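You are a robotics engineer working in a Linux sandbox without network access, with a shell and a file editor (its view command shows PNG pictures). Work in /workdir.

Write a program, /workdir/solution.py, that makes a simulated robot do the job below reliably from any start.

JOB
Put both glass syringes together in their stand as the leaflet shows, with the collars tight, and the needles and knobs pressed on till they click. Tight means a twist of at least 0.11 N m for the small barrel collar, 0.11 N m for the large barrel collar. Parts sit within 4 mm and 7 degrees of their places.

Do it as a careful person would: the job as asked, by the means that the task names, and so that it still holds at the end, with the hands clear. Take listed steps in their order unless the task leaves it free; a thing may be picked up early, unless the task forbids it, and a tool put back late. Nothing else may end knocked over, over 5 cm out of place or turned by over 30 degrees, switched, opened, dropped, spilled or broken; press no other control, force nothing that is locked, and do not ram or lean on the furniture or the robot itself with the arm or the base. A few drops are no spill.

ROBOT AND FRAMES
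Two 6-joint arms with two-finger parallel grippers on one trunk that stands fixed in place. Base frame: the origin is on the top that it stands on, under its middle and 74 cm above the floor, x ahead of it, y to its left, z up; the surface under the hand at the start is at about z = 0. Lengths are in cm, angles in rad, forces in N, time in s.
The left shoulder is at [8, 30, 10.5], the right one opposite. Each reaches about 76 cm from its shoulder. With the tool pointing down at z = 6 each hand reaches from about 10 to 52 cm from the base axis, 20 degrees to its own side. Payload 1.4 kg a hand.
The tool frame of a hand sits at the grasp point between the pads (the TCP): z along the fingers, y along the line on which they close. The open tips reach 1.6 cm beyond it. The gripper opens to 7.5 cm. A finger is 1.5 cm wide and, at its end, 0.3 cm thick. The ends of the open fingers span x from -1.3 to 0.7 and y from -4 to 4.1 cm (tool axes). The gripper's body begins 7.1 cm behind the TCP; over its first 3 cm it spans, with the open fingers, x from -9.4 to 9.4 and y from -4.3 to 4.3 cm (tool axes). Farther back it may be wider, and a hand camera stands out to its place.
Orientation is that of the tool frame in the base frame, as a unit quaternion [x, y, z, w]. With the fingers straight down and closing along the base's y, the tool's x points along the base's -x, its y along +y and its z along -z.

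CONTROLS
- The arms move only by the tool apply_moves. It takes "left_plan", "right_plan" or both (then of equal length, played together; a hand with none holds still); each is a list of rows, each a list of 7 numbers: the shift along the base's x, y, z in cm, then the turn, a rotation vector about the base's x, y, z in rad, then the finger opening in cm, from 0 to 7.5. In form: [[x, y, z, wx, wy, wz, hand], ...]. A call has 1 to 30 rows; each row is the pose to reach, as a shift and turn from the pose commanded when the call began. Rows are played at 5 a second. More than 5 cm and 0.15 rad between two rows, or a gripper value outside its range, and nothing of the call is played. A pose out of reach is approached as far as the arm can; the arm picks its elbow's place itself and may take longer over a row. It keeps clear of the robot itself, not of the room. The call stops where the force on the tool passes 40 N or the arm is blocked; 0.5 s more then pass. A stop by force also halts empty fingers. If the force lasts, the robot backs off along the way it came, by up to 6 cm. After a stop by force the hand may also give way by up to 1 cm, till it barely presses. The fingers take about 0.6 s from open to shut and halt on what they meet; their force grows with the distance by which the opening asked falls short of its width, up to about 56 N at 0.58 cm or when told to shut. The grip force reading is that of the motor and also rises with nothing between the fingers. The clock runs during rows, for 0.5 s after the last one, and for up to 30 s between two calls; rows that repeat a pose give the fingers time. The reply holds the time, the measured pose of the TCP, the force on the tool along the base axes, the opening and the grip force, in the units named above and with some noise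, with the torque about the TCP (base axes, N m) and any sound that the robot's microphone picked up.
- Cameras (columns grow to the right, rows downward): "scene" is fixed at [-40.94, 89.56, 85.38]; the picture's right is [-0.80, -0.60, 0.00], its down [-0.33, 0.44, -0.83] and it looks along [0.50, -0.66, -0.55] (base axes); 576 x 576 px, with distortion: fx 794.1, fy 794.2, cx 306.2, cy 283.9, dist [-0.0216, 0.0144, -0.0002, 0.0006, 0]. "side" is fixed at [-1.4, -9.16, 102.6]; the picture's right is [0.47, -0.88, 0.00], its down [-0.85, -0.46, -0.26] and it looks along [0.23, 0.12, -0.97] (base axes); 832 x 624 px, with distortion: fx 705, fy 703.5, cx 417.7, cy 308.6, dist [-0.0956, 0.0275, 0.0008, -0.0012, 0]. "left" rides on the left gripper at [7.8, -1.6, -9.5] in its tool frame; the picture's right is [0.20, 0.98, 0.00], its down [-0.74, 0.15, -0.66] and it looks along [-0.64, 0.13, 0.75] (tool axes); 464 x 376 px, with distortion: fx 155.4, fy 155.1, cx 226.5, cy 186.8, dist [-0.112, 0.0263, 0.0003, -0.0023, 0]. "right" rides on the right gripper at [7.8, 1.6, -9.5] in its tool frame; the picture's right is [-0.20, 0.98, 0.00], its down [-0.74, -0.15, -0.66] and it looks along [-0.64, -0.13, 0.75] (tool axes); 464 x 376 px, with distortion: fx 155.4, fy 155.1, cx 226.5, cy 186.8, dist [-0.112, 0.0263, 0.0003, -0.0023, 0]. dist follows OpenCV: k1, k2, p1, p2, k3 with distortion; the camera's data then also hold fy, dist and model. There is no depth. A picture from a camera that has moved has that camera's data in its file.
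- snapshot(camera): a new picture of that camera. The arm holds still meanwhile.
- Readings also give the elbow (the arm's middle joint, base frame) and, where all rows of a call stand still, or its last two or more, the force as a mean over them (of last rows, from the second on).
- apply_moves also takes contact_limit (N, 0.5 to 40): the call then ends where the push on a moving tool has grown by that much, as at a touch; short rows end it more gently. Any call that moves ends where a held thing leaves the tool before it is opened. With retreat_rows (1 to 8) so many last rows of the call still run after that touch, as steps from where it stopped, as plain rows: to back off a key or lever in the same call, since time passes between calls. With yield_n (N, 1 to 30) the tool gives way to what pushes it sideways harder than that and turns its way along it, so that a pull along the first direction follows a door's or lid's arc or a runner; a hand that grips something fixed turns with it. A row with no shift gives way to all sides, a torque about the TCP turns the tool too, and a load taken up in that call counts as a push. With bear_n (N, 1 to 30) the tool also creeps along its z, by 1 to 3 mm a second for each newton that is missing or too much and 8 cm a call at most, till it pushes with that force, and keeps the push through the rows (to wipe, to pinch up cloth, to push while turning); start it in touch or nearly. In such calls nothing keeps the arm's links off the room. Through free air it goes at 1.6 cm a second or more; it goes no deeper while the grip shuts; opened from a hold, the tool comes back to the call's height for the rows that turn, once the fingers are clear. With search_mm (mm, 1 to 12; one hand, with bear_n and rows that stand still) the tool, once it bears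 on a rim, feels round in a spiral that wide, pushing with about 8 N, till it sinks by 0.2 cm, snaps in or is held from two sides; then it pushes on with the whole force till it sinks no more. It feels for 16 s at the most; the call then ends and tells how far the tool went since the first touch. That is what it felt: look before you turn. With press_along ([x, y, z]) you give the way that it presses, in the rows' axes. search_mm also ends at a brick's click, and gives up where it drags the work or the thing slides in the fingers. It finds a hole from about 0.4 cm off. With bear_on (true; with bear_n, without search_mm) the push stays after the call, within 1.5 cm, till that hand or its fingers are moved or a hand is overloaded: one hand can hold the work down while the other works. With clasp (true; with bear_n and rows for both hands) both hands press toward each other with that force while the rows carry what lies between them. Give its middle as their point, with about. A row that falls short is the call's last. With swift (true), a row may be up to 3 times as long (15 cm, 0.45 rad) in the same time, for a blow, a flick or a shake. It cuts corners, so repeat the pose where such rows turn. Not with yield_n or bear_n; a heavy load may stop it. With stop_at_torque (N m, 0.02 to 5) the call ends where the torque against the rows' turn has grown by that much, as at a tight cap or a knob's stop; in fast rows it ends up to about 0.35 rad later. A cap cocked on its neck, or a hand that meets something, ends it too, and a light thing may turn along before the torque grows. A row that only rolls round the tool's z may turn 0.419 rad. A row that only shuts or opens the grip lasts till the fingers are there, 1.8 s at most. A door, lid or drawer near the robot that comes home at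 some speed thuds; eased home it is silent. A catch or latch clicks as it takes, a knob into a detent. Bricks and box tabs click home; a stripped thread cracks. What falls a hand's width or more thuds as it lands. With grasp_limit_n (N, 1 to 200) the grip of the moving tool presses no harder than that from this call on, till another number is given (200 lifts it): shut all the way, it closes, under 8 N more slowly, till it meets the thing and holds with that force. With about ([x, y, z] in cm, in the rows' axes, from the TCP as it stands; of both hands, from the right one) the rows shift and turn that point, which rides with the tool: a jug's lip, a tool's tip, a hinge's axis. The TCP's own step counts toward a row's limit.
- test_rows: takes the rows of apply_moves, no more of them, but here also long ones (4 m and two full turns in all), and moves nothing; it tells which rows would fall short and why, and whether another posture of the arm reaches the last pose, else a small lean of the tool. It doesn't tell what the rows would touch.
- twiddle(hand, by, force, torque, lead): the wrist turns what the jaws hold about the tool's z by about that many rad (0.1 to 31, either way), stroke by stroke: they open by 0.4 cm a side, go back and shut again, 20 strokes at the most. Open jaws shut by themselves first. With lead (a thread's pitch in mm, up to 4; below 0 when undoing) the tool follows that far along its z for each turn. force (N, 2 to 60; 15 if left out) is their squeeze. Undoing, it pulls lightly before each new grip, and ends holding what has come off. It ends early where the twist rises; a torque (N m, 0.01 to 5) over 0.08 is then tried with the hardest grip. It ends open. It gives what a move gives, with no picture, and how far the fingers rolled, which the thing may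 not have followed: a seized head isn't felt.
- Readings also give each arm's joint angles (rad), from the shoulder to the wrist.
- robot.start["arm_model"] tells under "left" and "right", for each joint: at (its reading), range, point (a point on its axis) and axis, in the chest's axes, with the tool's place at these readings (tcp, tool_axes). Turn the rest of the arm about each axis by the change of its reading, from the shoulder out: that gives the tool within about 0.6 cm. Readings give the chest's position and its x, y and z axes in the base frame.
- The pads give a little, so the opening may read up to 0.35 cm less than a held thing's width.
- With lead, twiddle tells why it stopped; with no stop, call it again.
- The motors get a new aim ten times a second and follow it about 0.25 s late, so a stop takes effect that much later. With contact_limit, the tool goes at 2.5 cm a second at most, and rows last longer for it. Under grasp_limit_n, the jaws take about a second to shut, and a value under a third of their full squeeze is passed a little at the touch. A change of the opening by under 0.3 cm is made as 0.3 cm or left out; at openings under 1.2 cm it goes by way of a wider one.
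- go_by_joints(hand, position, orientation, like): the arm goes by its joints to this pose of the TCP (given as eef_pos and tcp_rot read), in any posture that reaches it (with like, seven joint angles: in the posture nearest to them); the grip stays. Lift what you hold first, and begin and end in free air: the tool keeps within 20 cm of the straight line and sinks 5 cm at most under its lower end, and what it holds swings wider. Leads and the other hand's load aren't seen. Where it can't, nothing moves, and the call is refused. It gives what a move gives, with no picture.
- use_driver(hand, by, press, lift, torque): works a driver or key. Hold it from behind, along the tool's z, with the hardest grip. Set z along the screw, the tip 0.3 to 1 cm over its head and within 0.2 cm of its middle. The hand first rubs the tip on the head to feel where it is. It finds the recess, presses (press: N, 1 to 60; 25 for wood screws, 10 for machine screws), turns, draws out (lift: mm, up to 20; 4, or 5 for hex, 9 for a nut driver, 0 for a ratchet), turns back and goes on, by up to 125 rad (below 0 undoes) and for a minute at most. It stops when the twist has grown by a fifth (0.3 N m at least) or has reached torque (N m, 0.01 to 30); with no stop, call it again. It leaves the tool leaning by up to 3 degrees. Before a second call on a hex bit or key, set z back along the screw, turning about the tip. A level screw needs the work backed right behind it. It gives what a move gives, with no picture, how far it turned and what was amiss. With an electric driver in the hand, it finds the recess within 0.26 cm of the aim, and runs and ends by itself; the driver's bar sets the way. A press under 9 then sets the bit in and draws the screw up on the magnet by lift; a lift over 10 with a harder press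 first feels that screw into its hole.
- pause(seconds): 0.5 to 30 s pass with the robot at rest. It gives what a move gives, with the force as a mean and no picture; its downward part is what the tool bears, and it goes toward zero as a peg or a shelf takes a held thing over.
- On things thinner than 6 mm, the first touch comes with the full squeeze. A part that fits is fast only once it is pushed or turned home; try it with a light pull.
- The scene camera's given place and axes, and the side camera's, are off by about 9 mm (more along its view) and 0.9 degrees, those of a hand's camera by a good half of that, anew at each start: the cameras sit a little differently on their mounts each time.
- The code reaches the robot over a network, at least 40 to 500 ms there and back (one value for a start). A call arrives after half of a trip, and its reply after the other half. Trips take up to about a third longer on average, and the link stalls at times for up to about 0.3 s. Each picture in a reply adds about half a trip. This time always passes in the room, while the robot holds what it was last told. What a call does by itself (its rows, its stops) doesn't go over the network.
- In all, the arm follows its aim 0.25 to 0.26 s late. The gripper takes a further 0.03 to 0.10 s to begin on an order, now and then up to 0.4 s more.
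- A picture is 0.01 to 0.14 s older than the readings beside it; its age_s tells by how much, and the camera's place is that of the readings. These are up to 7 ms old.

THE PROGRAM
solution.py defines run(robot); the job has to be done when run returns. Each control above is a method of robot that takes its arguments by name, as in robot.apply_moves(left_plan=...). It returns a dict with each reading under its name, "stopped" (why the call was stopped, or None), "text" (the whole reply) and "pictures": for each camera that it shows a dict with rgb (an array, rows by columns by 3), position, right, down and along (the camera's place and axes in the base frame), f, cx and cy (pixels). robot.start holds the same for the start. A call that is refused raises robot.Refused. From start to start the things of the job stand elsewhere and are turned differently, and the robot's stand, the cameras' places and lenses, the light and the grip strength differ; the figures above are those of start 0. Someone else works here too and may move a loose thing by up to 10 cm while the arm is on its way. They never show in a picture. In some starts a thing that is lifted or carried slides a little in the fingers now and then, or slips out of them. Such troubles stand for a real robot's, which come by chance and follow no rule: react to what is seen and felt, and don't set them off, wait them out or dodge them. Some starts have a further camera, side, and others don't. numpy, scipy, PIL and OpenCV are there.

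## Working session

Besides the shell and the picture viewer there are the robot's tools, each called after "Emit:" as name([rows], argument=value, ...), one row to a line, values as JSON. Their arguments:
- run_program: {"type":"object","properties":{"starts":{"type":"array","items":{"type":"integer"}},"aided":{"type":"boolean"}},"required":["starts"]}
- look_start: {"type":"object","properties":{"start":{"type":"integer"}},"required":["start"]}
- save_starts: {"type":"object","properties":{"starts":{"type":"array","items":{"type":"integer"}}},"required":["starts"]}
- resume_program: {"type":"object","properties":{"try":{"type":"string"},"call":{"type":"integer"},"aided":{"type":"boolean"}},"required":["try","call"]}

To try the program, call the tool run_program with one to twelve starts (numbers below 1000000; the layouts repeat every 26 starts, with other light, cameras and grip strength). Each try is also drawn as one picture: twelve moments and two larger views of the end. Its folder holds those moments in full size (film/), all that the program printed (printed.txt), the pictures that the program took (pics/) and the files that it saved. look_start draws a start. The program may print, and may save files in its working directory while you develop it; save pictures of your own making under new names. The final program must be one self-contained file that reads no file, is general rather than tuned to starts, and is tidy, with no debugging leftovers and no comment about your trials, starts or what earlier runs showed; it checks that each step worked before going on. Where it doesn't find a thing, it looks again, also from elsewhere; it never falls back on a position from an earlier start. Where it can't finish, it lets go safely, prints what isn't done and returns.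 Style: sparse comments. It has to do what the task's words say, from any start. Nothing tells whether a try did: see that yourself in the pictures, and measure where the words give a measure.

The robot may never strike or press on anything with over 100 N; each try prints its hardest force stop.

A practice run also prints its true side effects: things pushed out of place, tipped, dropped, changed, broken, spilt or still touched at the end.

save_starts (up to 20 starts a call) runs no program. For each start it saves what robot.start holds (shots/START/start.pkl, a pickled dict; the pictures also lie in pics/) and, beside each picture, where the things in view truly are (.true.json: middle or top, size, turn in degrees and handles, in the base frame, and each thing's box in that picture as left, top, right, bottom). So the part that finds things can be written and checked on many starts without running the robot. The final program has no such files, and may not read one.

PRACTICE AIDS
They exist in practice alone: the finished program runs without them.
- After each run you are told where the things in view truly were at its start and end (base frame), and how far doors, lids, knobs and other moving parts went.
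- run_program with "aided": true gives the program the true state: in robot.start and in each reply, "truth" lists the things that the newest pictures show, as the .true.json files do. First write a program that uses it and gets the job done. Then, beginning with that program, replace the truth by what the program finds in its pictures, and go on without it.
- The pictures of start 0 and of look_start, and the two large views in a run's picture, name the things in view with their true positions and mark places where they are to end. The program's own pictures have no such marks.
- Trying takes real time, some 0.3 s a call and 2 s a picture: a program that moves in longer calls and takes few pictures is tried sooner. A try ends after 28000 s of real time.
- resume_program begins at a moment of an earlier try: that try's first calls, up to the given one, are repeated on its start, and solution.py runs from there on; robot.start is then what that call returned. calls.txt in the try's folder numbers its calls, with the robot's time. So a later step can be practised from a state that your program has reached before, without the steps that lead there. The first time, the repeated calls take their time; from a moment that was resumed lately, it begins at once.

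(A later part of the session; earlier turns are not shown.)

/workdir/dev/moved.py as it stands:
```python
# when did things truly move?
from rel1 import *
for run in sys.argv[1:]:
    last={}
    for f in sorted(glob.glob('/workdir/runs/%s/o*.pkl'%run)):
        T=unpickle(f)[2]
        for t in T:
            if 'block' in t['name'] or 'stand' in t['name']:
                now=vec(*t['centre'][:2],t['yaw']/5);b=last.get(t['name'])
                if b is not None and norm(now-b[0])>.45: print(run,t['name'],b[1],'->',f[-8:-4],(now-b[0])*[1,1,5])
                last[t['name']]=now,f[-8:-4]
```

```bash
cd /workdir; cat src/d_things.py src/g_eyes.py
```

```text
# ---------------------------------------------------------------- the things of the job

SIZES = ('small', 'large')
SLOT = {'small': -5.0, 'large': 5.0}
BARREL_RADIUS = {'small': 1.0, 'large': 1.2}
BARREL_LENGTH = {'small': 7.4, 'large': 8.6}
PLUNGER_LENGTH = {'small': 9.2, 'large': 10.4}
SLEEVE_TOP, BRIDGE_TOP, BARREL_SEAT, PLUNGER_SEAT, NOZZLE = 11.8, 9.6, 8.6, 1.3, 1.0
NEEDLE_LENGTH, NEEDLE_OUT, KNOB_HEIGHT, KNOB_DEPTH = 6.3, 5.7, 1.6, .9
COLLAR_HEIGHT, COLLAR_REST, COLLAR_HOME = 1.3, .45, .75


def rod(z0, z1, r):
    return cylinder(0, 0, z0, z1, r)


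def ring(x, z, r):
    return cylinder(x, 0, z, z, r)


def shapes():
    """Opaque solids of each thing, and those that only show as edges."""
    R, H = BARREL_RADIUS, BARREL_LENGTH
    out = {
        'leaflet': ([box(0, z * .29, z, z + 4, 21, 9.65 - z * .29) for z in range(0, 26, 4)], []),
        'stand': ([box(0, 0, 0, 1.3, 11, 5), box(0, 0, 9, BRIDGE_TOP, 10.5, 2.23)]
                  + [cylinder(x, 0, 1.3, 9, .56) for x in (-9.2, 9.2)] + [cylinder(SLOT[s], 0, BRIDGE_TOP, SLEEVE_TOP, 1.9) for s in SIZES],
                  [ring(SLOT[s], SLEEVE_TOP, R[s] + .03) for s in SIZES]),
        'barrel block': ([box(0, 0, 0, 3.4, 8, 2.5)], [ring(SLOT[s], 3.4, R[s] + .1) for s in SIZES]),
        'plunger block': ([box(0, 0, 0, 1.6, 8, 2.5)], [ring(SLOT[s], 1.6, R[s] - .15) for s in SIZES]),
        'needle block': ([box(0, 0, 0, 4.4, 6, 2.5)], [])}
    for s in SIZES:
        r, band = R[s] - .04, H[s] - 1.25
        out[s + ' barrel'] = ([rod(band, H[s], r), rod(NOZZLE, 1.72, r), rod(0, NOZZLE, .18)],
                              [rod(1.72, band, r - .02), ring(0, H[s], r - .18), ring(0, 1.72, r - .1)])
        out[s + ' plunger'] = ([rod(0, 1.13, R[s] - .25), rod(1.13, PLUNGER_LENGTH[s], .27)], [])
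        out[s + ' needle'] = ([rod(5.5, NEEDLE_LENGTH, .31)], [rod(0, 5.5, .28)])
        out[s + ' collar'] = ([rod(0, COLLAR_HEIGHT, R[s] + .4)], [ring(0, COLLAR_HEIGHT, .35)])
        out[s + ' knob'] = ([rod(.61, KNOB_HEIGHT, 1.17), rod(0, .61, .63)], [])
    return out


BOX_EDGES = np.array([(a, b) for a, b in itertools.combinations(itertools.product((-1, 1), repeat=3), 2)
                      if np.sum(np.not_equal(a, b)) == 1], float)


def outline(solids, eye, step):
    """Points and tangents along the edges and silhouettes of solids that lie square to their frame."""
    P, T = [], []

    def line(a, b):
        n = int(norm(b - a) / step + .3)
        P.append(a + (np.arange(n)[:, None] + 1) / (n + 1) * (b - a))
        T.append(np.tile(unit(b - a), (n, 1)))

    for x, y, z0, z1, hx, hy, r, _ in solids:
        if r == 0:
            for a, b in BOX_EDGES * [hx, hy, (z1 - z0) / 2] + [x, y, (z0 + z1) / 2]:
                line(a, b)
            continue
        d = eye[:2] - [x, y]
        toward, half = math.atan2(d[1], d[0]), math.acos(min(1, r / norm(d)))
        for a in (toward - half, toward + half):
            foot = vec(x + r * math.cos(a), y + r * math.sin(a), 0)
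            line(foot + z0 * UP, foot + z1 * UP)
        axes = rot(2, np.linspace(0, 2 * math.pi, max(6, int(7 * r / step)), endpoint=False) + toward)
        for z in {z0, z1}:
            P.append(r * axes[..., 0] + [x, y, z])
            T.append(axes[..., 1])
    return np.vstack(P), np.vstack(T)


def hidden(P, eye, solids, skin=.04):
    """Whether solids that lie square to their frame stand between the points and the eye."""
    d = np.where(abs(eye - P) < 1e-9, 1e-9, eye - P)
    out = np.zeros(len(P), bool)
    for x, y, z0, z1, hx, hy, r, _ in solids:
        o, half = P - [x, y, (z0 + z1) / 2], vec(hx + r, hy + r, (z1 - z0) / 2) - skin
        a, b = (-half - o) / d, (half - o) / d
        enter, leave = np.maximum(np.minimum(a, b).max(1), 0), np.minimum(np.maximum(a, b).min(1), 1)
        if r:
            dd, od = (d[:, :2] ** 2).sum(1), (o * d)[:, :2].sum(1)
            root = np.sqrt(np.maximum(od * od - dd * ((o[:, :2] ** 2).sum(1) - (r - skin) ** 2), 0))
            enter, leave = np.maximum(enter, (-od - root) / dd), np.minimum(leave, (-od + root) / dd)
        out |= leave > enter
    return out


def spread_of(side, up, lean, yaw=0.0):
    return vec(side, side, up, lean * DEG, lean * DEG, yaw * DEG)


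class Thing:
    """A body whose pose is believed in the frame of its parent: the table (None), a thing or an arm."""

    def __init__(self, name, opaque, clear, belief):
        self.name, self.kind, self.size = name, name.split()[-1], name.split()[0]
        self.opaque, self.solids = np.array(opaque, float), np.array(opaque + clear, float)
        self.height, self.oblong = self.solids[:, 3].max(), self.opaque[0, 6] == 0
        self.belief, self.where = belief, belief.add(np.zeros(6), np.zeros(6))
        self.parent, self.turn, self.found, self.ever_found = None, np.eye(3), False, False
        self.home, self.home_x, self.home_z = None, 0.0, 0.0
        self.screwed, self.undone, self.fast = 0.0, False, False

    def base(self):
        return self.parent.frame() if self.parent else (np.zeros(3), np.eye(3))

    def frame(self):
        (p, R), x = self.base(), self.belief.x[self.where]
        return p + R @ x[:3], R @ exp_rot(x[3:]) @ self.turn

    def point(self, z, x=0.0):
        p, R = self.frame()
        return p + R @ vec(x, 0, z)

    def local(self, point):
        p, R = self.frame()
        return (point - p) @ R

    @property
    def yaw(self):
        R = self.frame()[1]
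        return math.atan2(R[1, 0], R[0, 0])

    @property
    def root(self):
        """The thing on the table, or the arm, that carries it."""
        return self.parent.root if isinstance(self.parent, Thing) else self.parent or self

    @property
    def known(self):
        return self.found and (not isinstance(self.parent, Thing) or self.parent.known)

    def jacobian(self, point):
        J = self.parent.jacobian(point) if self.parent else np.zeros((6, len(self.belief.x)))
        J[:, self.where] += about(np.kron(np.eye(2), self.base()[1]), point - self.frame()[0])
        return J

    def put(self, parent, p, R, spread, pivot_z=0.0):
        """Believes it at the world pose p, R, carried by parent."""
        self.parent, self.found = parent, True
        origin, axes = self.base()
        self.turn = axes.T @ R
        self.belief.reset(self.where, np.r_[(p - origin) @ axes, 0, 0, 0], np.zeros(6))
        self.loosen(spread, pivot_z)

    def seat(self, parent, z, x, spread, pivot_z=0.0):
        self.put(parent, parent.point(z, x), parent.frame()[1], spread, pivot_z)

    def swap(self, twin):
        self.where, twin.where = twin.where, self.where

    def shift(self, up):
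        self.belief.x[self.where][:3] += up * self.turn[:, 2]

    def loosen(self, spread, pivot_z=0.0):
        """Adds doubt, told in its own axes about the point pivot_z up its axis."""
        self.belief.loosen(self.where, np.kron(np.eye(2), self.turn) @ about(np.diag(spread), -pivot_z * UP))

    def wander(self, far):
        self.loosen(spread_of(far, 0, 0, 5 * far * self.oblong))

    def upright(self):
        """Its solids in the world, with any lean left out."""
        S = self.solids[self.solids[:, 3] > self.solids[:, 2]]
        return placed(S + self.point(0)[2] * vec(0, 0, 1, 1, 0, 0, 0, 0), np.r_[self.point(self.height / 2)[:2], self.yaw])

    def spheres(self):
        """Of a round part, in the world."""
        return np.array([(*self.point(z), r) for _, _, z0, z1, _, _, r, _ in self.solids if z1 > z0
                         for z in np.linspace(z0 + min(r, (z1 - z0) / 2), z1 - min(r, (z1 - z0) / 2), 1 + int((z1 - z0) / 1.1))])


class Spot:
    """A place on the table."""

    def __init__(self, foot):
        self.foot = foot

    def point(self, z, x=0.0):
        return self.foot + z * UP


class Scene:
    def __init__(self, belief, wall):
        self.belief, self.wall, self.back, self.left = belief, wall, 66.0, 60.0
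        self.things = {name: Thing(name, *shape, belief) for name, shape in shapes().items()}

    def __getitem__(self, name):
        return self.things[name]

    def known(self):
        return [thing for thing in self.things.values() if thing.known]

    def family(self, thing):
        """The thing and all that it carries."""
        return [thing] + [t for child in self.things.values() if child.parent is thing for t in self.family(child)]

    def overhang(self, part):
        """How far what the part carries hangs under its foot."""
        return part.point(0)[2] - min(t.point(0)[2] for t in self.family(part))

    def solids(self, without=()):
        out = {'table': [box(30, 0, -20, 0, 200, 200)],
               'walls': [box(0, self.wall - 50, 0, 200, 200, 50), box(self.back + 50, 0, 0, 200, 50, 200)]}
        if not self['leaflet'].found:
            out['unseen leaflet'] = [box(103, 0, 0, 200, 50, 200), box(95, 0, 0, 16, 50, 200)]
        if not all(self[name].ever_found for name in ('stand', 'barrel block', 'plunger block')):
            out['unseen things'] = [box(43, 0, 0, 12, 23, 80), box(12, 0, 0, 12, 12, 19)]
        for thing in self.things.values():
            if thing.ever_found and not thing.found:
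                top = max(t.point(t.height)[2] for t in self.family(thing))
                out['strayed ' + thing.name] = thing.upright()[:1] * [1, 1, 0, 0, 1, 1, 1, 1] + [0, 0, 0, top, 0, 0, 8, 0]
        out.update({t.name: t.upright() for t in self.known() if isinstance(t.root, Thing)})
        return {name: np.array(solids, float) for name, solids in out.items() if name not in without}

    def hides(self, P, eye):
        out = np.zeros(len(P), bool)
        for thing in self.known():
            p, R = thing.frame()
            if thing.kind != 'leaflet':
                out |= hidden((P - p) @ R, (eye - p) @ R, thing.opaque)
        return out

    def edges(self, view, things):
        """For each thing, its edge points and tangents in the world that the view should show."""
        found = []
        for thing in things:
            p, R = thing.frame()
            P, T = outline(thing.solids, (view.eye - p) @ R, .02 * norm(view.eye - thing.point(thing.height / 2)))
            P, T = P @ R.T + p, T @ R.T
            keep = view.sees(P)[0] & (norm(np.cross(T, unit(P - view.eye))) > .25)
            found.append((P[keep], T[keep]))
        P = np.vstack([P for P, _ in found])
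        parts = np.split(~self.hides(P, view.eye), np.cumsum([len(P) for P, _ in found])[:-1])
        return [(P[keep], T[keep]) for (P, T), keep in zip(found, parts)]

    def fit(self, view, things):
        origins = [thing.point(thing.height / 2) for thing in things]

        def sample():
            view.place()
            parts = [view.edges(P, T, origin) for (P, T), origin in zip(self.edges(view, things), origins)]
            uv, normals = (np.vstack([part[k] for part in parts]) for k in (0, 1))
            return block_diag(*[part[2] for part in parts]), lambda reach: view.peaks(uv, normals, reach)

        view.place()
        K = np.vstack([thing.jacobian(origin) - view.jacobian(origin) for thing, origin in zip(things, origins)])
        noise = np.concatenate([np.repeat([.0015 * norm(origin - view.eye), .001], 3) for origin in origins])
        surprise = fit_edges(self.belief, K, noise, sample)
        view.place()
        return surprise

    def support(self, view, things, lengthwise=True):
        """For each thing, how surely the picture shows each of its edge points, with or without those along it."""
        out = []
        view.place()
        for thing, (P, T) in zip(things, self.edges(view, things)):
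            if not lengthwise and thing.oblong:
                P, T = (a[abs(T @ thing.frame()[1][:, 0]) < .999] for a in (P, T))
            uv, normals, _ = view.edges(P, T, view.eye)
            out.append(assign(*view.peaks(uv, normals, 3), np.zeros(len(P)), .7)[1] if len(P) else np.zeros(0))
        return out


# ---------------------------------------------------------------- looking

ON_TABLE = ('stand', 'plunger block', 'barrel block', 'needle block', 'large collar', 'small collar', 'small knob', 'large knob')


class Eyes(Rig):
    def __init__(self, robot):
        super().__init__(robot)
        self.first = {hand: View(robot.start['pictures'][hand], arm, self.arms[OTHER[hand]]) for hand, arm in self.arms.items()}
        self.surveyed = False

    def snapshot(self, arm):
        return View(self.robot.snapshot(camera=arm.hand)['pictures'][arm.hand], arm, self.arms[OTHER[arm.hand]])

    def lookout(self, arm, wanted, earlier):
        """Link angles whose picture adds most to what the earlier views show of the table."""
        u, n = self.random.uniform, 1500
        turn, r = -SIDE[arm.hand] * u(-.9, 1.6, n), u(20, 46, n)
        links = arm.reach(pivot(arm.hand) * [1, 1, 0] + np.c_[r * np.cos(turn), r * np.sin(turn), u(15, 24, n)],
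                          aim(turn + u(-1.3, 1.3, n), u(8, 30, n) * DEG))
        links = links[arm.leeway(links) > .06][:400]
        links = links[self.space(arm).gap(links) > 3]
        if not len(links):
            raise Trouble('no free place to look from')

        def worth(view):
            return view.sees(TABLE_CELLS, 12)[0] * np.minimum(1, (33 / norm(TABLE_CELLS - view.eye)) ** 2)

        shown = [(worth(view), unit(TABLE_CELLS - view.eye)) for view in earlier]
        wanted = wanted * np.exp(-sum(w for w, _ in shown))
        probe, gains = copy.copy(self.first[arm.hand]), []
        probe.depth = np.where(probe.depth > 0, 1e3, 0)
        for q in links:
            probe.eye, probe.axes = arm.lens(q)
            new, rays = worth(probe), unit(TABLE_CELLS - probe.eye)
            for w, old in shown:
                new *= 1 - .8 * w * np.exp(-(norm(rays - old) / .4) ** 2)
            gains.append(wanted @ (1 - np.exp(-new)) * math.exp(-.15 * arm.dislike(q)))
        return links[np.argmax(gains)]

    def sweep(self, arm, views, openings, wanted=np.ones(len(TABLE_CELLS))):
        for opening in openings:
            try:
                self.grip(arm, opening, 10)
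                self.travel(arm, self.lookout(arm, wanted, views))
                views.append(self.snapshot(arm))
            except Trouble as trouble:
                note('skipped a view:', trouble)

    def survey(self):
        """Looks over the table with both hands, learns the arms' errors and finds every thing."""
        scene, views = self.scene, []
        self.unfold()
        level = list(self.first.values())
        for arm in self.arms.values():
            level.append(self.snapshot(arm))
            self.sweep(arm, views, (7.5, 4, 7.5, 2, 0, 7.5))
            self.park(arm)
        views += level
        for view in views:
            fit_hand(view)
        match_views(views, self.belief)
        for view in views:
            view.mask_robot()
        find_table(scene, views)
        _, foot, yaw = candidates(scene, scene['leaflet'], views, 1)[0]
        scene['leaflet'].put(None, foot, rot(2, yaw), np.zeros(6))
        for name in ON_TABLE:
            find(scene, scene[name], views)
        self.find_missing()
        for name in ('barrel block', 'plunger block', 'stand'):
            self.tell_ends(scene[name], views)
        self.surveyed = True

    def find_missing(self):
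        """Looks for whatever is not where it was believed: first near there, then all over the table."""
        for turn in range(4):
            missing = [self.scene[name] for name in ON_TABLE if not self.scene[name].found]
            if not missing:
                return
            note('looking for', [t.name for t in missing])
            views, wanted = [], np.ones(len(TABLE_CELLS))
            if turn < 2 and missing[0].ever_found:
                wanted = np.exp(-(norm(TABLE_CELLS - missing[0].point(0)) / 13) ** 2)
            for arm in self.arms.values():
                if not arm.held:
                    self.sweep(arm, views, (7.5,) * (2 if wanted.min() < 1 else 5), wanted)
                    self.park(arm)
            for thing in missing:
                find(self.scene, thing, views)
        raise Trouble('cannot find the ' + missing[0].name)

    def tell_ends(self, thing, views):
        """Settles which end of a block or the stand is the large one, looking closer until it is plain."""
        evidence, sides = sum(ends_evidence(self.scene, thing, view) for view in views), []
        for turn in range(7):
            note('ends of', thing.name, evidence)
            if evidence < 0:
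                turn_round(self.scene, thing)
                evidence = -evidence
            if evidence > 18:
                break
            try:
                end = thing.point(thing.height, SLOT[SIZES[turn % 2]])
                view, = self.observe([self.face(end[None], self.arms.values(), sides, steep=True)], thing)
                sides.append(thing.point(0) - view.eye)
                evidence += ends_evidence(self.scene, thing, view)
            except Trouble as trouble:
                note('no look:', trouble)
            self.find_missing()

    def viewpoint(self, arm, points, across, steep, keep_clear):
        """Score and link angles of the best place to see the points from, across the directions given."""
        target, u, n = points.mean(0), self.random.uniform, 4000
        heading, slope, far = u(-math.pi, math.pi, n), u(15, 50 if steep else 95, n) * DEG, u(12, 36, n)
        R = aim(heading + u(-.5, .5, n), slope - u(0, 30, n) * DEG)
        links = arm.reach(target - far[:, None] * aim(heading, slope)[..., 2] - R @ arm.lens_place, R)
        links = np.vstack([arm.links, links[arm.leeway(links) > .08]])
        p, R = arm.pose(links)
        rays = target - p - R @ arm.lens_place
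        score = -.13 * norm(rays) - arm.dislike(links) * .6 - .004 * norm((links - arm.links) * JOINT_COST)
        for side in across:
            score += 3 / len(across) * np.minimum(abs(np.cross(unit(rays), unit(side * [1, 1, 0]))[:, 2]), .8)
        score[0] += .3
        space, probe, best = self.space(arm), copy.copy(self.first[arm.hand]), (-99, None)
        other = self.arms[OTHER[arm.hand]].spheres(load=NO_LOAD)
        for i in np.argsort(-score):
            if score[i] < best[0]:
                break
            probe.eye, probe.axes = arm.lens(links[i])
            near = points + 1.7 * unit((probe.eye - points) * [1, 1, 0]) + .1 * UP
            if (not probe.at(probe.depth, probe.project(points)).all() or norm(probe.project(points) - probe.centre).max() > 150
                    or segment_gap(other, np.tile(probe.eye, (len(near), 1)), near).min() < .15):
                continue
            gap = space.gap(links[i:i + 1])[0]
            if keep_clear is not None:
                gap = min(gap, mutual_gap(arm.spheres(links[i]), keep_clear) - 1)
            if gap > 1.8 and not self.scene.hides(near, probe.eye).any():
                squeeze = space.gap(np.linspace(arm.links, links[i], 9)[3:]).min()
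                fair = score[i] - .3 * max(4 - gap, 0) - .4 * np.clip(2 - squeeze, 0, 4)
                best = max(best, (fair, links[i]), key=lambda option: option[0])
        return best

    def face(self, points, arms, across=(), steep=False, keep_clear=None):
        """Brings a free hand's camera to where it shows the points; returns that hand."""
        for _ in range(3):
            options = [(*self.viewpoint(arm, points, across, steep, keep_clear), arm) for arm in arms if not arm.held]
            _, links, arm = max(options, key=lambda option: option[0], default=(0, None, None))
            try:
                if links is not None and abs(links - arm.links).max() > .01:
                    self.travel(arm, links, may_ask=False)
            except Trouble as trouble:
                note('no view from there:', trouble)
                continue
            if links is not None:
                return arm
        raise Trouble('no free place to look from')

    def observe(self, arms, *needed):
        """Fits the belief to new pictures of these hands, and makes sure that they show the needed things."""
        views = [self.snapshot(arm) for arm in arms]
        self.fit_standing(views)
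        for arm in self.arms.values():
            if arm.held:
                self.fit_held(views, arm)
            self.weigh(arm)
        for thing in needed:
            if thing.known and self.shown(views, thing) < .28:
                thing.root.found = False
            if not thing.known:
                raise Trouble('the %s is not where it was' % thing.name)
        return views

    def shown(self, views, thing, enough=10, otherwise=1):
        """How well the nearby views show a thing where it is believed, if they show enough of its edge points."""
        near = [view for view in views if norm(thing.point(0) - view.eye) < 42]
        support = np.concatenate([np.zeros(0)] + [self.scene.support(view, [thing], lengthwise=False)[0] for view in near])
        return support.mean() if len(support) > enough else otherwise

    def shown_better(self, views, thing, holder, z, x):
        """Believes a thing to sit in a holder instead, if the views show it better there."""
        before, parent, turn, saved = self.shown(views, thing), thing.parent, thing.turn, self.belief.save()
        thing.seat(holder, z, x, spread_of(.04, .02, 1), 2)
        if self.shown(views, thing, otherwise=0) > before + .1:
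            return True
        thing.parent, thing.turn = parent, turn
        self.belief.restore(saved)
        return False

    def fit_standing(self, views):
        """A thing on the table that the views do not show near its place counts as missing."""
        things = [t for t in self.scene.known() if t.kind != 'leaflet' and isinstance(t.root, Thing)]
        roots, astray = [t for t in things if t.parent is None], []
        saved = self.belief.save()
        for turn in range(3):
            self.belief.restore(saved)
            for thing in roots:
                thing.wander(.8 if thing in astray else .04)
            for view in views:
                self.belief.loosen(view.arm.jitter, 12 * JITTER * (len(astray) > 1))
                self.scene.fit(view, [t for t in things if t.known])
            astray = [t for t in roots if t.found and self.shown(views, t, 40 if t.oblong else 14) < .38]
            if not astray:
                return
            for thing in astray:
                note('astray:', thing.name, turn)
                thing.found = turn == 0

    def fit_held(self, views, arm):
        """The held part may have slid or swung between the fingers: keeps the account that fits best."""
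        part, saved, trials = arm.held, self.belief.save(), []
        family, grip = self.scene.family(part), (arm.pose()[0] - part.point(0)) @ part.frame()[1][:, 2]
        for slide in (None, 0, -.6, -1.2, -1.8, .5):
            self.belief.restore(saved)
            if slide is not None:
                part.shift(slide)
                part.loosen(vec(.2, .02, .3, .3 * DEG, 4 * DEG, 0), grip - slide)
            cost = sum(self.scene.fit(view, family) for view in views) + 4 * (slide is not None)
            gain = sum((np.concatenate(self.scene.support(view, family)) - .5).sum() for view in views)
            trials.append((gain - cost, self.belief.save()))
        note('   held', [t[0] for t in trials])
        self.belief.restore(max(trials, key=lambda trial: trial[0])[1])

    def weigh(self, arm):
        """Notes the room that the held part takes, in tool axes."""
        arm.load = NO_LOAD
        if arm.held:
            p, R = arm.pose()
            S = np.vstack([t.spheres() for t in self.scene.family(arm.held)])
            arm.load = np.c_[(S[:, :3] - p) @ R, S[:, 3]]
```

```bash
cd /workdir; grep -n "plan screwing" runs/031_*/log.txt; echo; grep -n -E "plan screwing|stroke|creep|PRINT|glide miss|!!|width" runs/031_start90/log.txt | awk '/plan screwing/{f=1} f' | cut -c1-190 | head -120; ls runs/031_start90 | grep ck
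```

```text
runs/031_start30/log.txt:210:[533 601s] plan screwing left 11.54 92.00 -67.50 [35.  82.5  7.5]
runs/031_start30/log.txt:257:[636 795s] plan screwing left 13.04 84.00 -75.00 [ 35. 105.  30.]
runs/031_start44/log.txt:199:[511 636s] plan screwing right 9.36 92.00 30.00 [ 43. 315. 270.]
runs/031_start44/log.txt:271:[666 904s] plan screwing right 13.55 92.00 75.00 [ 35.  352.5 277.5]
runs/031_start52/log.txt:203:[509 605s] plan screwing right 12.01 92.00 120.00 [ 43. 330. 270.]
runs/031_start52/log.txt:265:[631 834s] plan screwing right 12.42 92.00 112.50 [ 35. 300. 240.]
runs/031_start77/log.txt:198:[514 555s] plan screwing right 10.87 92.00 75.00 [ 35.  352.5 277.5]
runs/031_start77/log.txt:212:[563 611s] plan screwing right 10.67 92.00 60.00 [ 51.  337.5 262.5]
runs/031_start77/log.txt:258:[661 784s] plan screwing right 13.20 92.00 75.00 [ 51. 345. 270.]
runs/031_start81/log.txt:199:[522 665s] plan screwing left 11.38 92.00 -97.50 [ 35. 420. 345.]
runs/031_start81/log.txt:250:[628 889s] plan screwing left 13.72 92.00 -60.00 [ 27. 420. 345.]
runs/031_start85/log.txt:201:[496 716s] plan screwing left 10.31 92.00 -105.00 [ 35.  112.5  37.5]
runs/031_start85/log.txt:252:[605 949s] plan screwing right 13.54 92.00 90.00 [ 35. 345. 270.]
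runs/031_start85/log.txt:254:[607 954s] plan screwing right 13.54 92.00 90.00 [ 35. 345. 270.]
runs/031_start86/log.txt:221:[535 657s] plan screwing left 11.21 92.00 -60.00 [43.  97.5 22.5]
runs/031_start86/log.txt:270:[635 868s] plan screwing right 13.59 92.00 82.50 [ 35.  352.5 277.5]
runs/031_start89/log.txt:208:[529 662s] plan screwing right 11.49 92.00 82.50 [ 35. 360. 285.]
runs/031_start89/log.txt:243:[613 824s] plan screwing right 10.45 92.00 67.50 [ 35.  337.5 277.5]
runs/031_start89/log.txt:259:[658 891s] plan screwing right 10.11 92.00 112.50 [ 35.  315.  277.5]
runs/031_start89/log.txt:282:[702 944s] plan screwing right 12.59 92.00 75.00 [ 43.  352.5 285. ]
runs/031_start90/log.txt:204:[526 598s] plan screwing right 10.94 92.00 60.00 [ 51.  337.5 262.5]
runs/031_start90/log.txt:247:[620 764s] plan screwing right 13.60 92.00 75.00 [ 35.  352.5 277.5]
runs/031_start91/log.txt:200:[514 631s] plan screwing right 11.30 92.00 97.50 [ 43.  307.5 247.5]
runs/031_start91/log.txt:259:[640 860s] plan screwing right 13.61 92.00 67.50 [ 35. 345. 270.]
runs/031_start92/log.txt:206:[514 677s] plan screwing right 10.65 92.00 75.00 [ 35. 360. 285.]
runs/031_start92/log.txt:228:[586 798s] plan screwing left 10.40 92.00 -67.50 [43.  82.5  7.5]
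runs/031_start92/log.txt:271:[671 956s] plan screwing right 13.48 92.00 67.50 [ 43. 345. 270.]

204:[526 598s] plan screwing right 10.94 92.00 60.00 [ 51.  337.5 262.5]
207:[535 608s]    glide miss [-0.05  0.02 -0.08] [-0.08 -0.17 -0.26] lag 0.05
208:[537 611s]    width 1.89
211:[547 621s]    glide miss [ 0.01  0.01 -0.03] [ 0.21  0.08 -0.17] lag 0.29
212:[549 622s]    glide miss [ 0.01 -0.04  0.  ] [ 0.08 -0.03  0.16] lag 0.00
213:[551 625s]    width 2.67
214:[552 633s]    stroke 74.27 0.03 0.02 [-1.4  0.6 -0.4] [-0.4  0.2 -0.2] [-144.00 -160.00 16.10]
215:[556 639s]    glide miss [-0.01  0.02 -0.06] [ 0.14  0.14 -0.12] lag -0.05
216:[558 642s]    width 2.70
217:[559 649s]    stroke 149.32 0.04 -0.04 [-1.9 -0.1  0.6] [-0.7 -0.7  0.7] [-144.00 125.00 16.10]
218:[562 654s]    glide miss [ 0.06 -0.04  0.1 ] [ 0.09  0.19 -0.14] lag -0.10
219:[564 657s]    width 2.67
220:[565 666s]    stroke 224.24 0.04 -0.02 [-2.  -0.3 -0.3] [-1.5 -0.6 -0.1] [-144.00 50.00 16.10]
221:[568 671s]    glide miss [ 0.05 -0.04  0.08] [-0.05 -0.23 -0.08] lag -0.08
222:[570 673s]    width 2.67
223:[571 681s]    stroke 298.64 0.09 -0.03 [-3.  -0.6  0.5] [-0.8 -1.2 -0.1] [-144.00 -24.00 16.00]
224:[574 686s]    glide miss [ 0.04  0.03 -0.04] [-0.12  0.21  0.01] lag 0.04
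225:[576 688s]    width 2.70
226:[577 696s]    stroke 373.30 0.02 0.02 [ 1.2 -0.5  0.4] [-0.3 -0.9 -0.2] [-144.00 -99.00 16.00]
227:[584 704s]    glide miss [ 0.04 -0.02  0.  ] [ 0.01 -0.02  0.24] lag -0.17
228:[586 706s]    width 2.67
229:[587 714s]    stroke 448.00 0.03 0.02 [ 0.4 -0.4 -0.4] [0.2 0.  0.3] [-145.00 -174.00 16.00]
230:[592 721s]    glide miss [-0.05  0.01  0.1 ] [-0.07 -0.27 -0.12] lag -0.11
231:[594 724s]    width 2.67
232:[595 731s]    stroke 523.12 0.02 -0.04 [-1.4 -0.6 -0.5] [-0.5  0.5  0.3] [-145.00 111.00 15.90]
233:[603 742s]    glide miss [-0.1   0.02  0.28] [-0.08  0.3  -0.2 ] lag 0.09
234:[605 744s]    width 2.70
235:[606 747s]    !! stopped in row 7 (left hand): the torque grew by the amount asked; the commanded pose is now the measured one None
236:[606 747s]    stroke 536.17 -0.03 0.06 [-0.9  0.4 -0.4] [0.1 0.2 0.1] [-146.00 100.00 15.90]
237:[607 748s]      creep 536.80 -0.01 0.03 0.02 [-146.00 100.00 15.90]
238:[608 750s]      creep 537.89 0.06 0.11 -0.03 [-146.00 99.00 15.90]
239:[609 751s]      creep 539.00 0.07 0.12 -0.06 [-146.00 98.00 15.90]
240:[610 752s]      creep 540.44 0.13 0.18 -0.11 [-146.00 96.00 15.90]
241:[611 753s]      creep 541.64 0.15 0.24 -0.10 [-146.00 95.00 15.90]
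242:[612 754s]      creep 543.15 0.20 0.26 -0.16 [-146.00 93.00 15.90]
243:[613 755s]      creep 544.69 0.17 0.23 -0.14 [-146.00 92.00 15.90]
244:[614 756s]      creep 545.61 0.21 0.27 -0.18 [-146.00 91.00 16.00]
245:[615 758s]      creep 547.11 0.26 0.31 -0.24 [-147.00 90.00 16.00]
247:[620 764s] plan screwing right 13.60 92.00 75.00 [ 35.  352.5 277.5]
251:[629 772s]    glide miss [-0.05 -0.02  0.1 ] [-0.04  0.24  0.07] lag 0.00
252:[631 775s]    width 2.25
255:[640 784s]    glide miss [ 0.03  0.02 -0.  ] [-0.08 -0.    0.16] lag 0.07
256:[642 786s]    glide miss [ 0.01 -0.02  0.06] [-0.16  0.05  0.32] lag 0.00
257:[644 788s]    width 3.09
258:[645 794s]    stroke 73.96 0.05 -0.05 [-0.7 -0.4  0.4] [ 0.9 -0.2 -0.2] [-144.00 -125.00 17.30]
259:[648 799s]    glide miss [0.06 0.04 0.  ] [ 0.17 -0.11  0.18] lag -0.00
260:[650 801s]    width 3.09
261:[651 811s]    stroke 148.29 0.06 0.02 [-0.3 -1.3  1.2] [-0.3  0.  -0.4] [-144.00 160.00 17.30]
262:[655 816s]    glide miss [-0.02  0.   -0.05] [-0.14 -0.1  -0.32] lag 0.01
263:[657 818s]    width 3.06
264:[658 825s]    stroke 223.07 0.02 0.01 [-1.7  1.1 -0.4] [ 1.1 -0.5  0.8] [-144.00 86.00 17.30]
265:[662 830s]    glide miss [-0.   -0.04 -0.09] [ 0.09  0.08 -0.32] lag 0.01
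266:[664 833s]    width 3.09
267:[665 841s]    stroke 297.63 0.04 -0.03 [-1.3 -0.4 -0.1] [ 0.  -0.6  0.8] [-144.00 11.00 17.20]
268:[668 846s]    glide miss [-0.    0.05 -0.03] [-0.19 -0.05 -0.07] lag 0.03
269:[670 848s]    width 3.06
270:[671 856s]    stroke 372.10 0.05 -0.02 [-2.2 -0.9  0.3] [-0.3 -1.4 -0.2] [-144.00 -63.00 17.20]
271:[674 861s]    glide miss [-0.04 -0.04 -0.  ] [-0.01 -0.18 -0.13] lag 0.00
272:[676 863s]    width 3.09
273:[677 870s]    stroke 446.16 0.06 0.02 [ 0.3 -1.2 -0.7] [-0.1  0.1 -0.5] [-144.00 -137.00 17.20]
274:[680 875s]    glide miss [-0.04 -0.02 -0.  ] [-0.07  0.1  -0.09] lag 0.00
275:[682 877s]    width 3.09
276:[683 885s]    stroke 520.90 0.09 -0.01 [ 0.6 -0.9 -0.1] [-0.6  1.1  0.7] [-144.00 148.00 17.20]
277:[686 890s]    glide miss [-0.02 -0.03  0.  ] [0.15 0.02 0.25] lag -0.01
278:[688 892s]    width 3.09
279:[689 898s]    stroke 595.71 0.06 -0.01 [-1.5 -0.1 -0.1] [ 0.8 -0.7 -0.8] [-144.00 73.00 17.10]
280:[692 903s]    glide miss [0.05 0.   0.  ] [ 0.29 -0.01 -0.17] lag -0.01
281:[694 906s]    width 3.06
282:[695 913s]    stroke 670.45 0.06 -0.03 [ 0.5  1.5 -0.2] [ 0. -1.  0.] [-144.00 -1.00 17.10]
283:[703 922s]    glide miss [-0.08 -0.17 -0.09] [ 0.02 -0.01 -0.07] lag -0.09
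284:[705 925s]    width 3.09
285:[706 931s]    !! stopped in row 15 (left hand): the torque grew by the amount asked; the commanded pose is now the measured one None
286:[706 931s]    stroke 710.82 -0.10 0.09 [ 0.6 -0.7  0.9] [-0.8  0.8  0. ] [-145.00 -41.00 17.10]
287:[707 932s]      creep 711.26 0.06 0.10 -0.08 [-145.00 -42.00 17.10]
288:[708 933s]      creep 712.88 0.05 0.10 -0.05 [-145.00 -43.00 17.10]
289:[709 934s]      creep 713.65 0.09 0.13 -0.11 [-145.00 -44.00 17.10]
290:[710 935s]      creep 715.08 0.09 0.16 -0.08 [-145.00 -45.00 17.10]
291:[711 936s]      creep 716.96 0.11 0.20 -0.07 [-145.00 -47.00 17.10]
292:[712 938s]      creep 718.47 0.12 0.18 -0.12 [-145.00 -49.00 17.10]
293:[713 939s]      creep 719.52 0.10 0.16 -0.10 [-145.00 -50.00 17.10]
294:[714 940s]      creep 721.06 0.11 0.16 -0.12 [-145.00 -51.00 17.10]
295:[715 941s]      creep 722.49 0.20 0.27 -0.18 [-145.00 -52.00 17.10]
296:[716 942s]      creep 723.49 0.24 0.31 -0.24 [-145.00 -53.00 17.10]
297:[717 944s]      creep 724.87 0.24 0.32 -0.23 [-145.00 -53.00 17.10]
302:[736 964s]    glide miss [-0.07  0.07 -0.03] [ 0.17 -0.09  0.3 ] lag -0.19
303:[738 967s]    width 2.28
309:[747 986s]    glide miss [ 0.04 -0.06  0.06] [ 0.21 -0.09 -0.15] lag -0.36
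313:[751 988s]    glide miss [ 0.   -0.    0.08] [-0.16  0.03  0.1 ] lag -0.05
319:[764 1000s]    !! None snap
328:[780 1017s]    glide miss [0.06 0.   0.08] [-0.05 -0.14  0.11] lag -0.02
329:[782 1020s]    width 2.28
335:[790 1034s]    glide miss [0.08 0.   0.03] [-0.05  0.    0.06] lag -0.14
339:[796 1037s]    glide miss [ 0.04 -0.01  0.  ] [-0.07  0.   -0.21] lag 0.05
346:[810 1049s]    !! None snap
356:[822 1067s] PRINT []
357:[822 1067s] PRINT done 17 [check (large)] calls 822 real 1378
ck0049.pkl
ck0095.pkl
ck0140.pkl
ck0196.pkl
ck0233.pkl
ck0290.pkl
ck0329.pkl
ck0380.pkl
ck0433.pkl
ck0476.pkl
ck0526.pkl
ck0620.pkl
ck0722.pkl
ck0770.pkl
ck0816.pkl
ck0818.pkl
ck0820.pkl
```

```bash
cd /workdir; ls runs/031_start90 | grep -v -E "^o0|^ck"; sed -n '594,618p' runs/031_start90/calls.txt | cut -c1-260; cd dev; OMP_NUM_THREADS=1 python3 moved.py 031_start90 | tail -20
```

```text
calls.txt
film
film.png
log.txt
pics
printed.txt
solution.py
594 723.6 s apply_moves
595 730.6 s apply_moves
596 731.6 s apply_moves
597 734.9 s apply_moves
598 736.1 s apply_moves
599 737.3 s apply_moves
600 738.3 s apply_moves
601 739.2 s apply_moves
602 740.8 s apply_moves
603 742.2 s apply_moves
604 743.8 s apply_moves
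605 744.5 s apply_moves
606 747.1 s apply_moves
607 748.3 s apply_moves
608 749.5 s apply_moves
609 750.6 s apply_moves
610 751.8 s apply_moves
611 753.0 s apply_moves
612 754.2 s apply_moves
613 755.3 s apply_moves
614 756.5 s apply_moves
615 757.7 s apply_moves
616 758.6 s apply_moves
617 759.4 s apply_moves
618 761.2 s apply_moves
031_start90 syringe stand 0542 -> 0623 [ 0.6  0.1 -6. ]
```

```bash
cd /workdir; for d in runs/031_*; do echo == $d; grep -E "creep|plan screwing|DONE tighten" $d/log.txt | awk '{ if ($3=="creep") { printf "%d:%s(%s/%s) ", $4, $5, substr($8,2), $9 } else print "\n" $0 }' | sed 's/\.00//g' | cut -c1-700; done 2>&1 | grep -v "^$" | head -120
```

```text
== runs/031_start30
[533 601s] plan screwing left 11.54 92 -67.50 [35.  82.5  7.5]
723:0.12(-122/-67) 724:0.22(-123/-68) 725:0.16(-124/-69) 727:0.17(-126/-71) 728:0.20(-127/-73) 730:0.22(-129/-74) 731:0.26(-130/-75) 
[636 795s] === DONE tighten collar (small)
[636 795s] plan screwing left 13.04 84 -75 [ 35. 105.  30.]
716:0.11(-113/11) 717:0.11(-113/10) 719:0.08(-113/8) 720:0.09(-113/6) 722:0.10(-113/5) 723:0.12(-113/4) 724:0.21(-113/3) 725:0.24(-114/2) 726:0.29(-116/1) 
[740 988s] === DONE tighten collar (large)
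== runs/031_start44
[511 636s] plan screwing right 9.36 92 30 [ 43. 315. 270.]
709:0.10(-103/-8) 711:0.08(-103/-9) 712:0.10(-103/-10) 714:0.11(-103/-12) 714:0.24(-103/-12) 716:0.15(-104/-13) 717:0.11(-104/-15) 719:0.13(-104/-16) 720:0.13(-104/-18) 722:0.18(-104/-19) 723:0.22(-104/-20) 724:0.28(-106/-21) 
[666 904s] === DONE tighten collar (small)
[666 904s] plan screwing right 13.55 92 75 [ 35.  352.5 277.5]
711:0.07(-101/-34) 712:0.12(-101/-35) 714:0.09(-101/-37) 715:0.11(-101/-38) 716:0.15(-101/-39) 718:0.11(-102/-41) 719:0.12(-102/-42) 721:0.12(-102/-44) 722:0.27(-102/-44) 723:0.34(-103/-45) 
[775 1110s] === DONE tighten collar (large)
== runs/031_start52
[509 605s] plan screwing right 12.01 92 120 [ 43. 330. 270.]
711:0.06(-151/-43) 712:0.10(-151/-44) 713:0.08(-151/-45) 714:0.11(-151/-46) 716:0.10(-151/-48) 717:0.15(-151/-49) 718:0.10(-151/-50) 720:0.15(-151/-52) 722:0.11(-151/-53) 723:0.14(-151/-55) 724:0.18(-152/-55) 726:0.22(-152/-56) 727:0.21(-153/-57) 728:0.26(-155/-58) 
[631 834s] === DONE tighten collar (small)
[631 834s] plan screwing right 12.42 92 112.50 [ 35. 300. 240.]
714:0.10(-168/-59) 716:0.10(-168/-60) 717:0.14(-168/-61) 718:0.15(-168/-63) 720:0.10(-168/-64) 721:0.12(-168/-66) 723:0.19(-168/-67) 724:0.21(-168/-67) 725:0.19(-168/-67) 727:0.19(-168/-67) 728:0.22(-168/-67) 729:0.28(-169/-68) 
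[749 1064s] === DONE tighten collar (large)
== runs/031_start71
== runs/031_start77
[514 555s] plan screwing right 10.87 92 75 [ 35.  352.5 277.5]
[563 611s] plan screwing right 10.67 92 60 [ 51.  337.5 262.5]
709:0.10(-131/-75) 710:0.09(-131/-77) 711:0.14(-131/-78) 713:0.12(-131/-79) 714:0.12(-131/-81) 716:0.14(-131/-82) 717:0.22(-131/-83) 718:0.16(-131/-85) 720:0.26(-131/-87) 
[661 784s] === DONE tighten collar (small)
[661 784s] plan screwing right 13.20 92 75 [ 51. 345. 270.]
713:0.04(-122/-27) 715:0.05(-122/-28) 716:0.14(-122/-29) 718:0.13(-122/-31) 719:0.14(-122/-32) 720:0.09(-122/-34) 722:0.11(-122/-35) 723:0.27(-122/-36) 724:0.26(-122/-36) 
[758 965s] === DONE tighten collar (large)
== runs/031_start81
[522 665s] plan screwing left 11.38 92 -97.50 [ 35. 420. 345.]
711:0.09(-138/-14) 712:0.09(-138/-16) 713:0.10(-138/-17) 715:0.18(-138/-18) 716:0.10(-138/-19) 717:0.08(-138/-21) 719:0.10(-139/-22) 721:0.12(-139/-24) 721:0.20(-139/-25) 723:0.28(-139/-25) 724:0.30(-140/-26) 
[628 889s] === DONE tighten collar (small)
[628 889s] plan screwing left 13.72 92 -60 [ 27. 420. 345.]
712:0.12(-137/-21) 713:0.08(-137/-23) 715:0.09(-137/-24) 716:0.08(-138/-26) 717:0.10(-138/-27) 719:0.12(-138/-28) 720:0.11(-138/-30) 722:0.12(-138/-31) 723:0.24(-138/-32) 724:0.29(-139/-32) 
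[747 1121s] === DONE tighten collar (large)
== runs/031_start85
[496 716s] plan screwing left 10.31 92 -105 [ 35.  112.5  37.5]
710:0.08(-139/-77) 711:0.07(-139/-78) 713:0.13(-139/-79) 714:0.14(-139/-81) 716:0.12(-139/-82) 717:0.12(-139/-83) 718:0.11(-139/-85) 720:0.13(-139/-87) 721:0.20(-139/-87) 722:0.25(-140/-87) 724:0.22(-140/-87) 
[605 949s] === DONE tighten collar (small)
[605 949s] plan screwing right 13.54 92 90 [ 35. 345. 270.]
[607 954s] plan screwing right 13.54 92 90 [ 35. 345. 270.]
710:0.08(-109/-86) 711:0.10(-109/-87) 712:0.10(-110/-88) 714:0.09(-110/-90) 715:0.15(-110/-91) 717:0.13(-110/-93) 718:0.12(-110/-94) 720:0.10(-110/-95) 721:0.22(-110/-96) 722:0.22(-111/-98) 723:0.23(-113/-99) 
[718 1187s] === DONE tighten collar (large)
== runs/031_start86
[535 657s] plan screwing left 11.21 92 -60 [43.  97.5 22.5]
712:0.05(-143/-77) 713:0.10(-143/-78) 714:0.11(-143/-80) 715:0.12(-143/-81) 717:0.10(-143/-83) 719:0.10(-143/-85) 720:0.13(-143/-86) 721:0.24(-143/-87) 722:0.33(-144/-88) 
[635 868s] === DONE tighten collar (small)
[635 868s] plan screwing right 13.59 92 82.50 [ 35.  352.5 277.5]
711:0.10(-139/6) 713:0.06(-139/5) 714:0.11(-139/3) 715:0.13(-139/2) 717:0.11(-139/1) 718:0.12(-139/0) 720:0.11(-139/-2) 721:0.12(-139/-3) 722:0.28(-139/-4) 723:0.34(-139/-5) 
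[737 1078s] === DONE tighten collar (large)
== runs/031_start89
[529 662s] plan screwing right 11.49 92 82.50 [ 35. 360. 285.]
[613 824s] plan screwing right 10.45 92 67.50 [ 35.  337.5 277.5]
[658 891s] plan screwing right 10.11 92 112.50 [ 35.  315.  277.5]
722:0.08(-129/-5) 723:0.09(-129/-6) 724:0.07(-129/-7) 726:0.12(-129/-9) 727:0.14(-129/-10) 729:0.15(-129/-12) 730:0.10(-129/-13) 731:0.15(-129/-14) 733:0.27(-129/-16) 734:0.28(-131/-17) 
[702 944s] === DONE tighten collar (small)
[702 944s] plan screwing right 12.59 92 75 [ 43.  352.5 285. ]
714:0.09(-124/-94) 715:0.08(-124/-95) 717:0.12(-124/-96) 718:0.12(-124/-97) 719:0.16(-124/-99) 721:0.15(-124/-100) 722:0.17(-124/-101) 724:0.20(-124/-102) 725:0.23(-124/-102) 727:0.23(-125/-102) 
[810 1183s] === DONE tighten collar (large)
== runs/031_start90
[526 598s] plan screwing right 10.94 92 60 [ 51.  337.5 262.5]
536:-0.01(-146/100) 537:0.06(-146/99) 539:0.07(-146/98) 540:0.13(-146/96) 541:0.15(-146/95) 543:0.20(-146/93) 544:0.17(-146/92) 545:0.21(-146/91) 547:0.26(-147/90) 
[620 764s] === DONE tighten collar (small)
[620 764s] plan screwing right 13.60 92 75 [ 35.  352.5 277.5]
711:0.06(-145/-42) 712:0.05(-145/-43) 713:0.09(-145/-44) 715:0.09(-145/-45) 716:0.11(-145/-47) 718:0.12(-145/-49) 719:0.10(-145/-50) 721:0.11(-145/-51) 722:0.20(-145/-52) 723:0.24(-145/-53) 724:0.24(-145/-53) 
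[722 949s] === DONE tighten collar (large)
== runs/031_start91
[514 631s] plan screwing right 11.30 92 97.50 [ 43.  307.5 247.5]
710:0.11(-154/-63) 711:0.11(-154/-64) 713:0.08(-154/-66) 714:0.13(-154/-67) 715:0.15(-154/-67) 716:0.14(-154/-69) 718:0.16(-154/-70) 719:0.12(-154/-72) 721:0.12(-154/-73) 722:0.24(-154/-73) 723:0.28(-154/-73) 
[640 860s] === DONE tighten collar (small)
[640 860s] plan screwing right 13.61 92 67.50 [ 35. 345. 270.]
710:0.11(-123/-52) 712:0.14(-123/-54) 713:0.10(-123/-55) 715:0.12(-124/-57) 716:0.12(-124/-58) 717:0.16(-124/-59) 719:0.12(-124/-61) 720:0.16(-124/-62) 721:0.22(-124/-62) 723:0.23(-124/-63) 724:0.23(-124/-63) 
[744 1068s] === DONE tighten collar (large)
== runs/031_start92
[514 677s] plan screwing right 10.65 92 75 [ 35. 360. 285.]
[586 798s] plan screwing left 10.40 92 -67.50 [43.  82.5  7.5]
699:0.06(-132/-96) 701:0.10(-132/-97) 702:0.10(-132/-99) 703:0.10(-132/-100) 705:0.11(-132/-102) 706:0.12(-132/-103) 708:0.10(-132/-104) 709:0.10(-132/-106) 711:0.16(-133/-107) 712:0.22(-133/-108) 713:0.18(-134/-109) 714:0.19(-135/-109) 716:0.19(-135/-110) 718:0.22(-135/-110) 719:0.28(-136/-110) 
[671 956s] === DONE tighten collar (small)
[671 956s] plan screwing right 13.48 92 67.50 [ 43. 345. 270.]
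710:0.07(-121/-108) 711:0.09(-121/-109) 712:0.11(-121/-110) 714:0.13(-121/-112) 715:0.13(-121/-113) 717:0.15(-121/-115) 718:0.13(-121/-116) 720:0.15(-121/-118) 721:0.19(-122/-119) 722:0.28(-122/-119) 723:0.32(-123/-120) 
[773 1167s] === DONE tighten collar (large)
```

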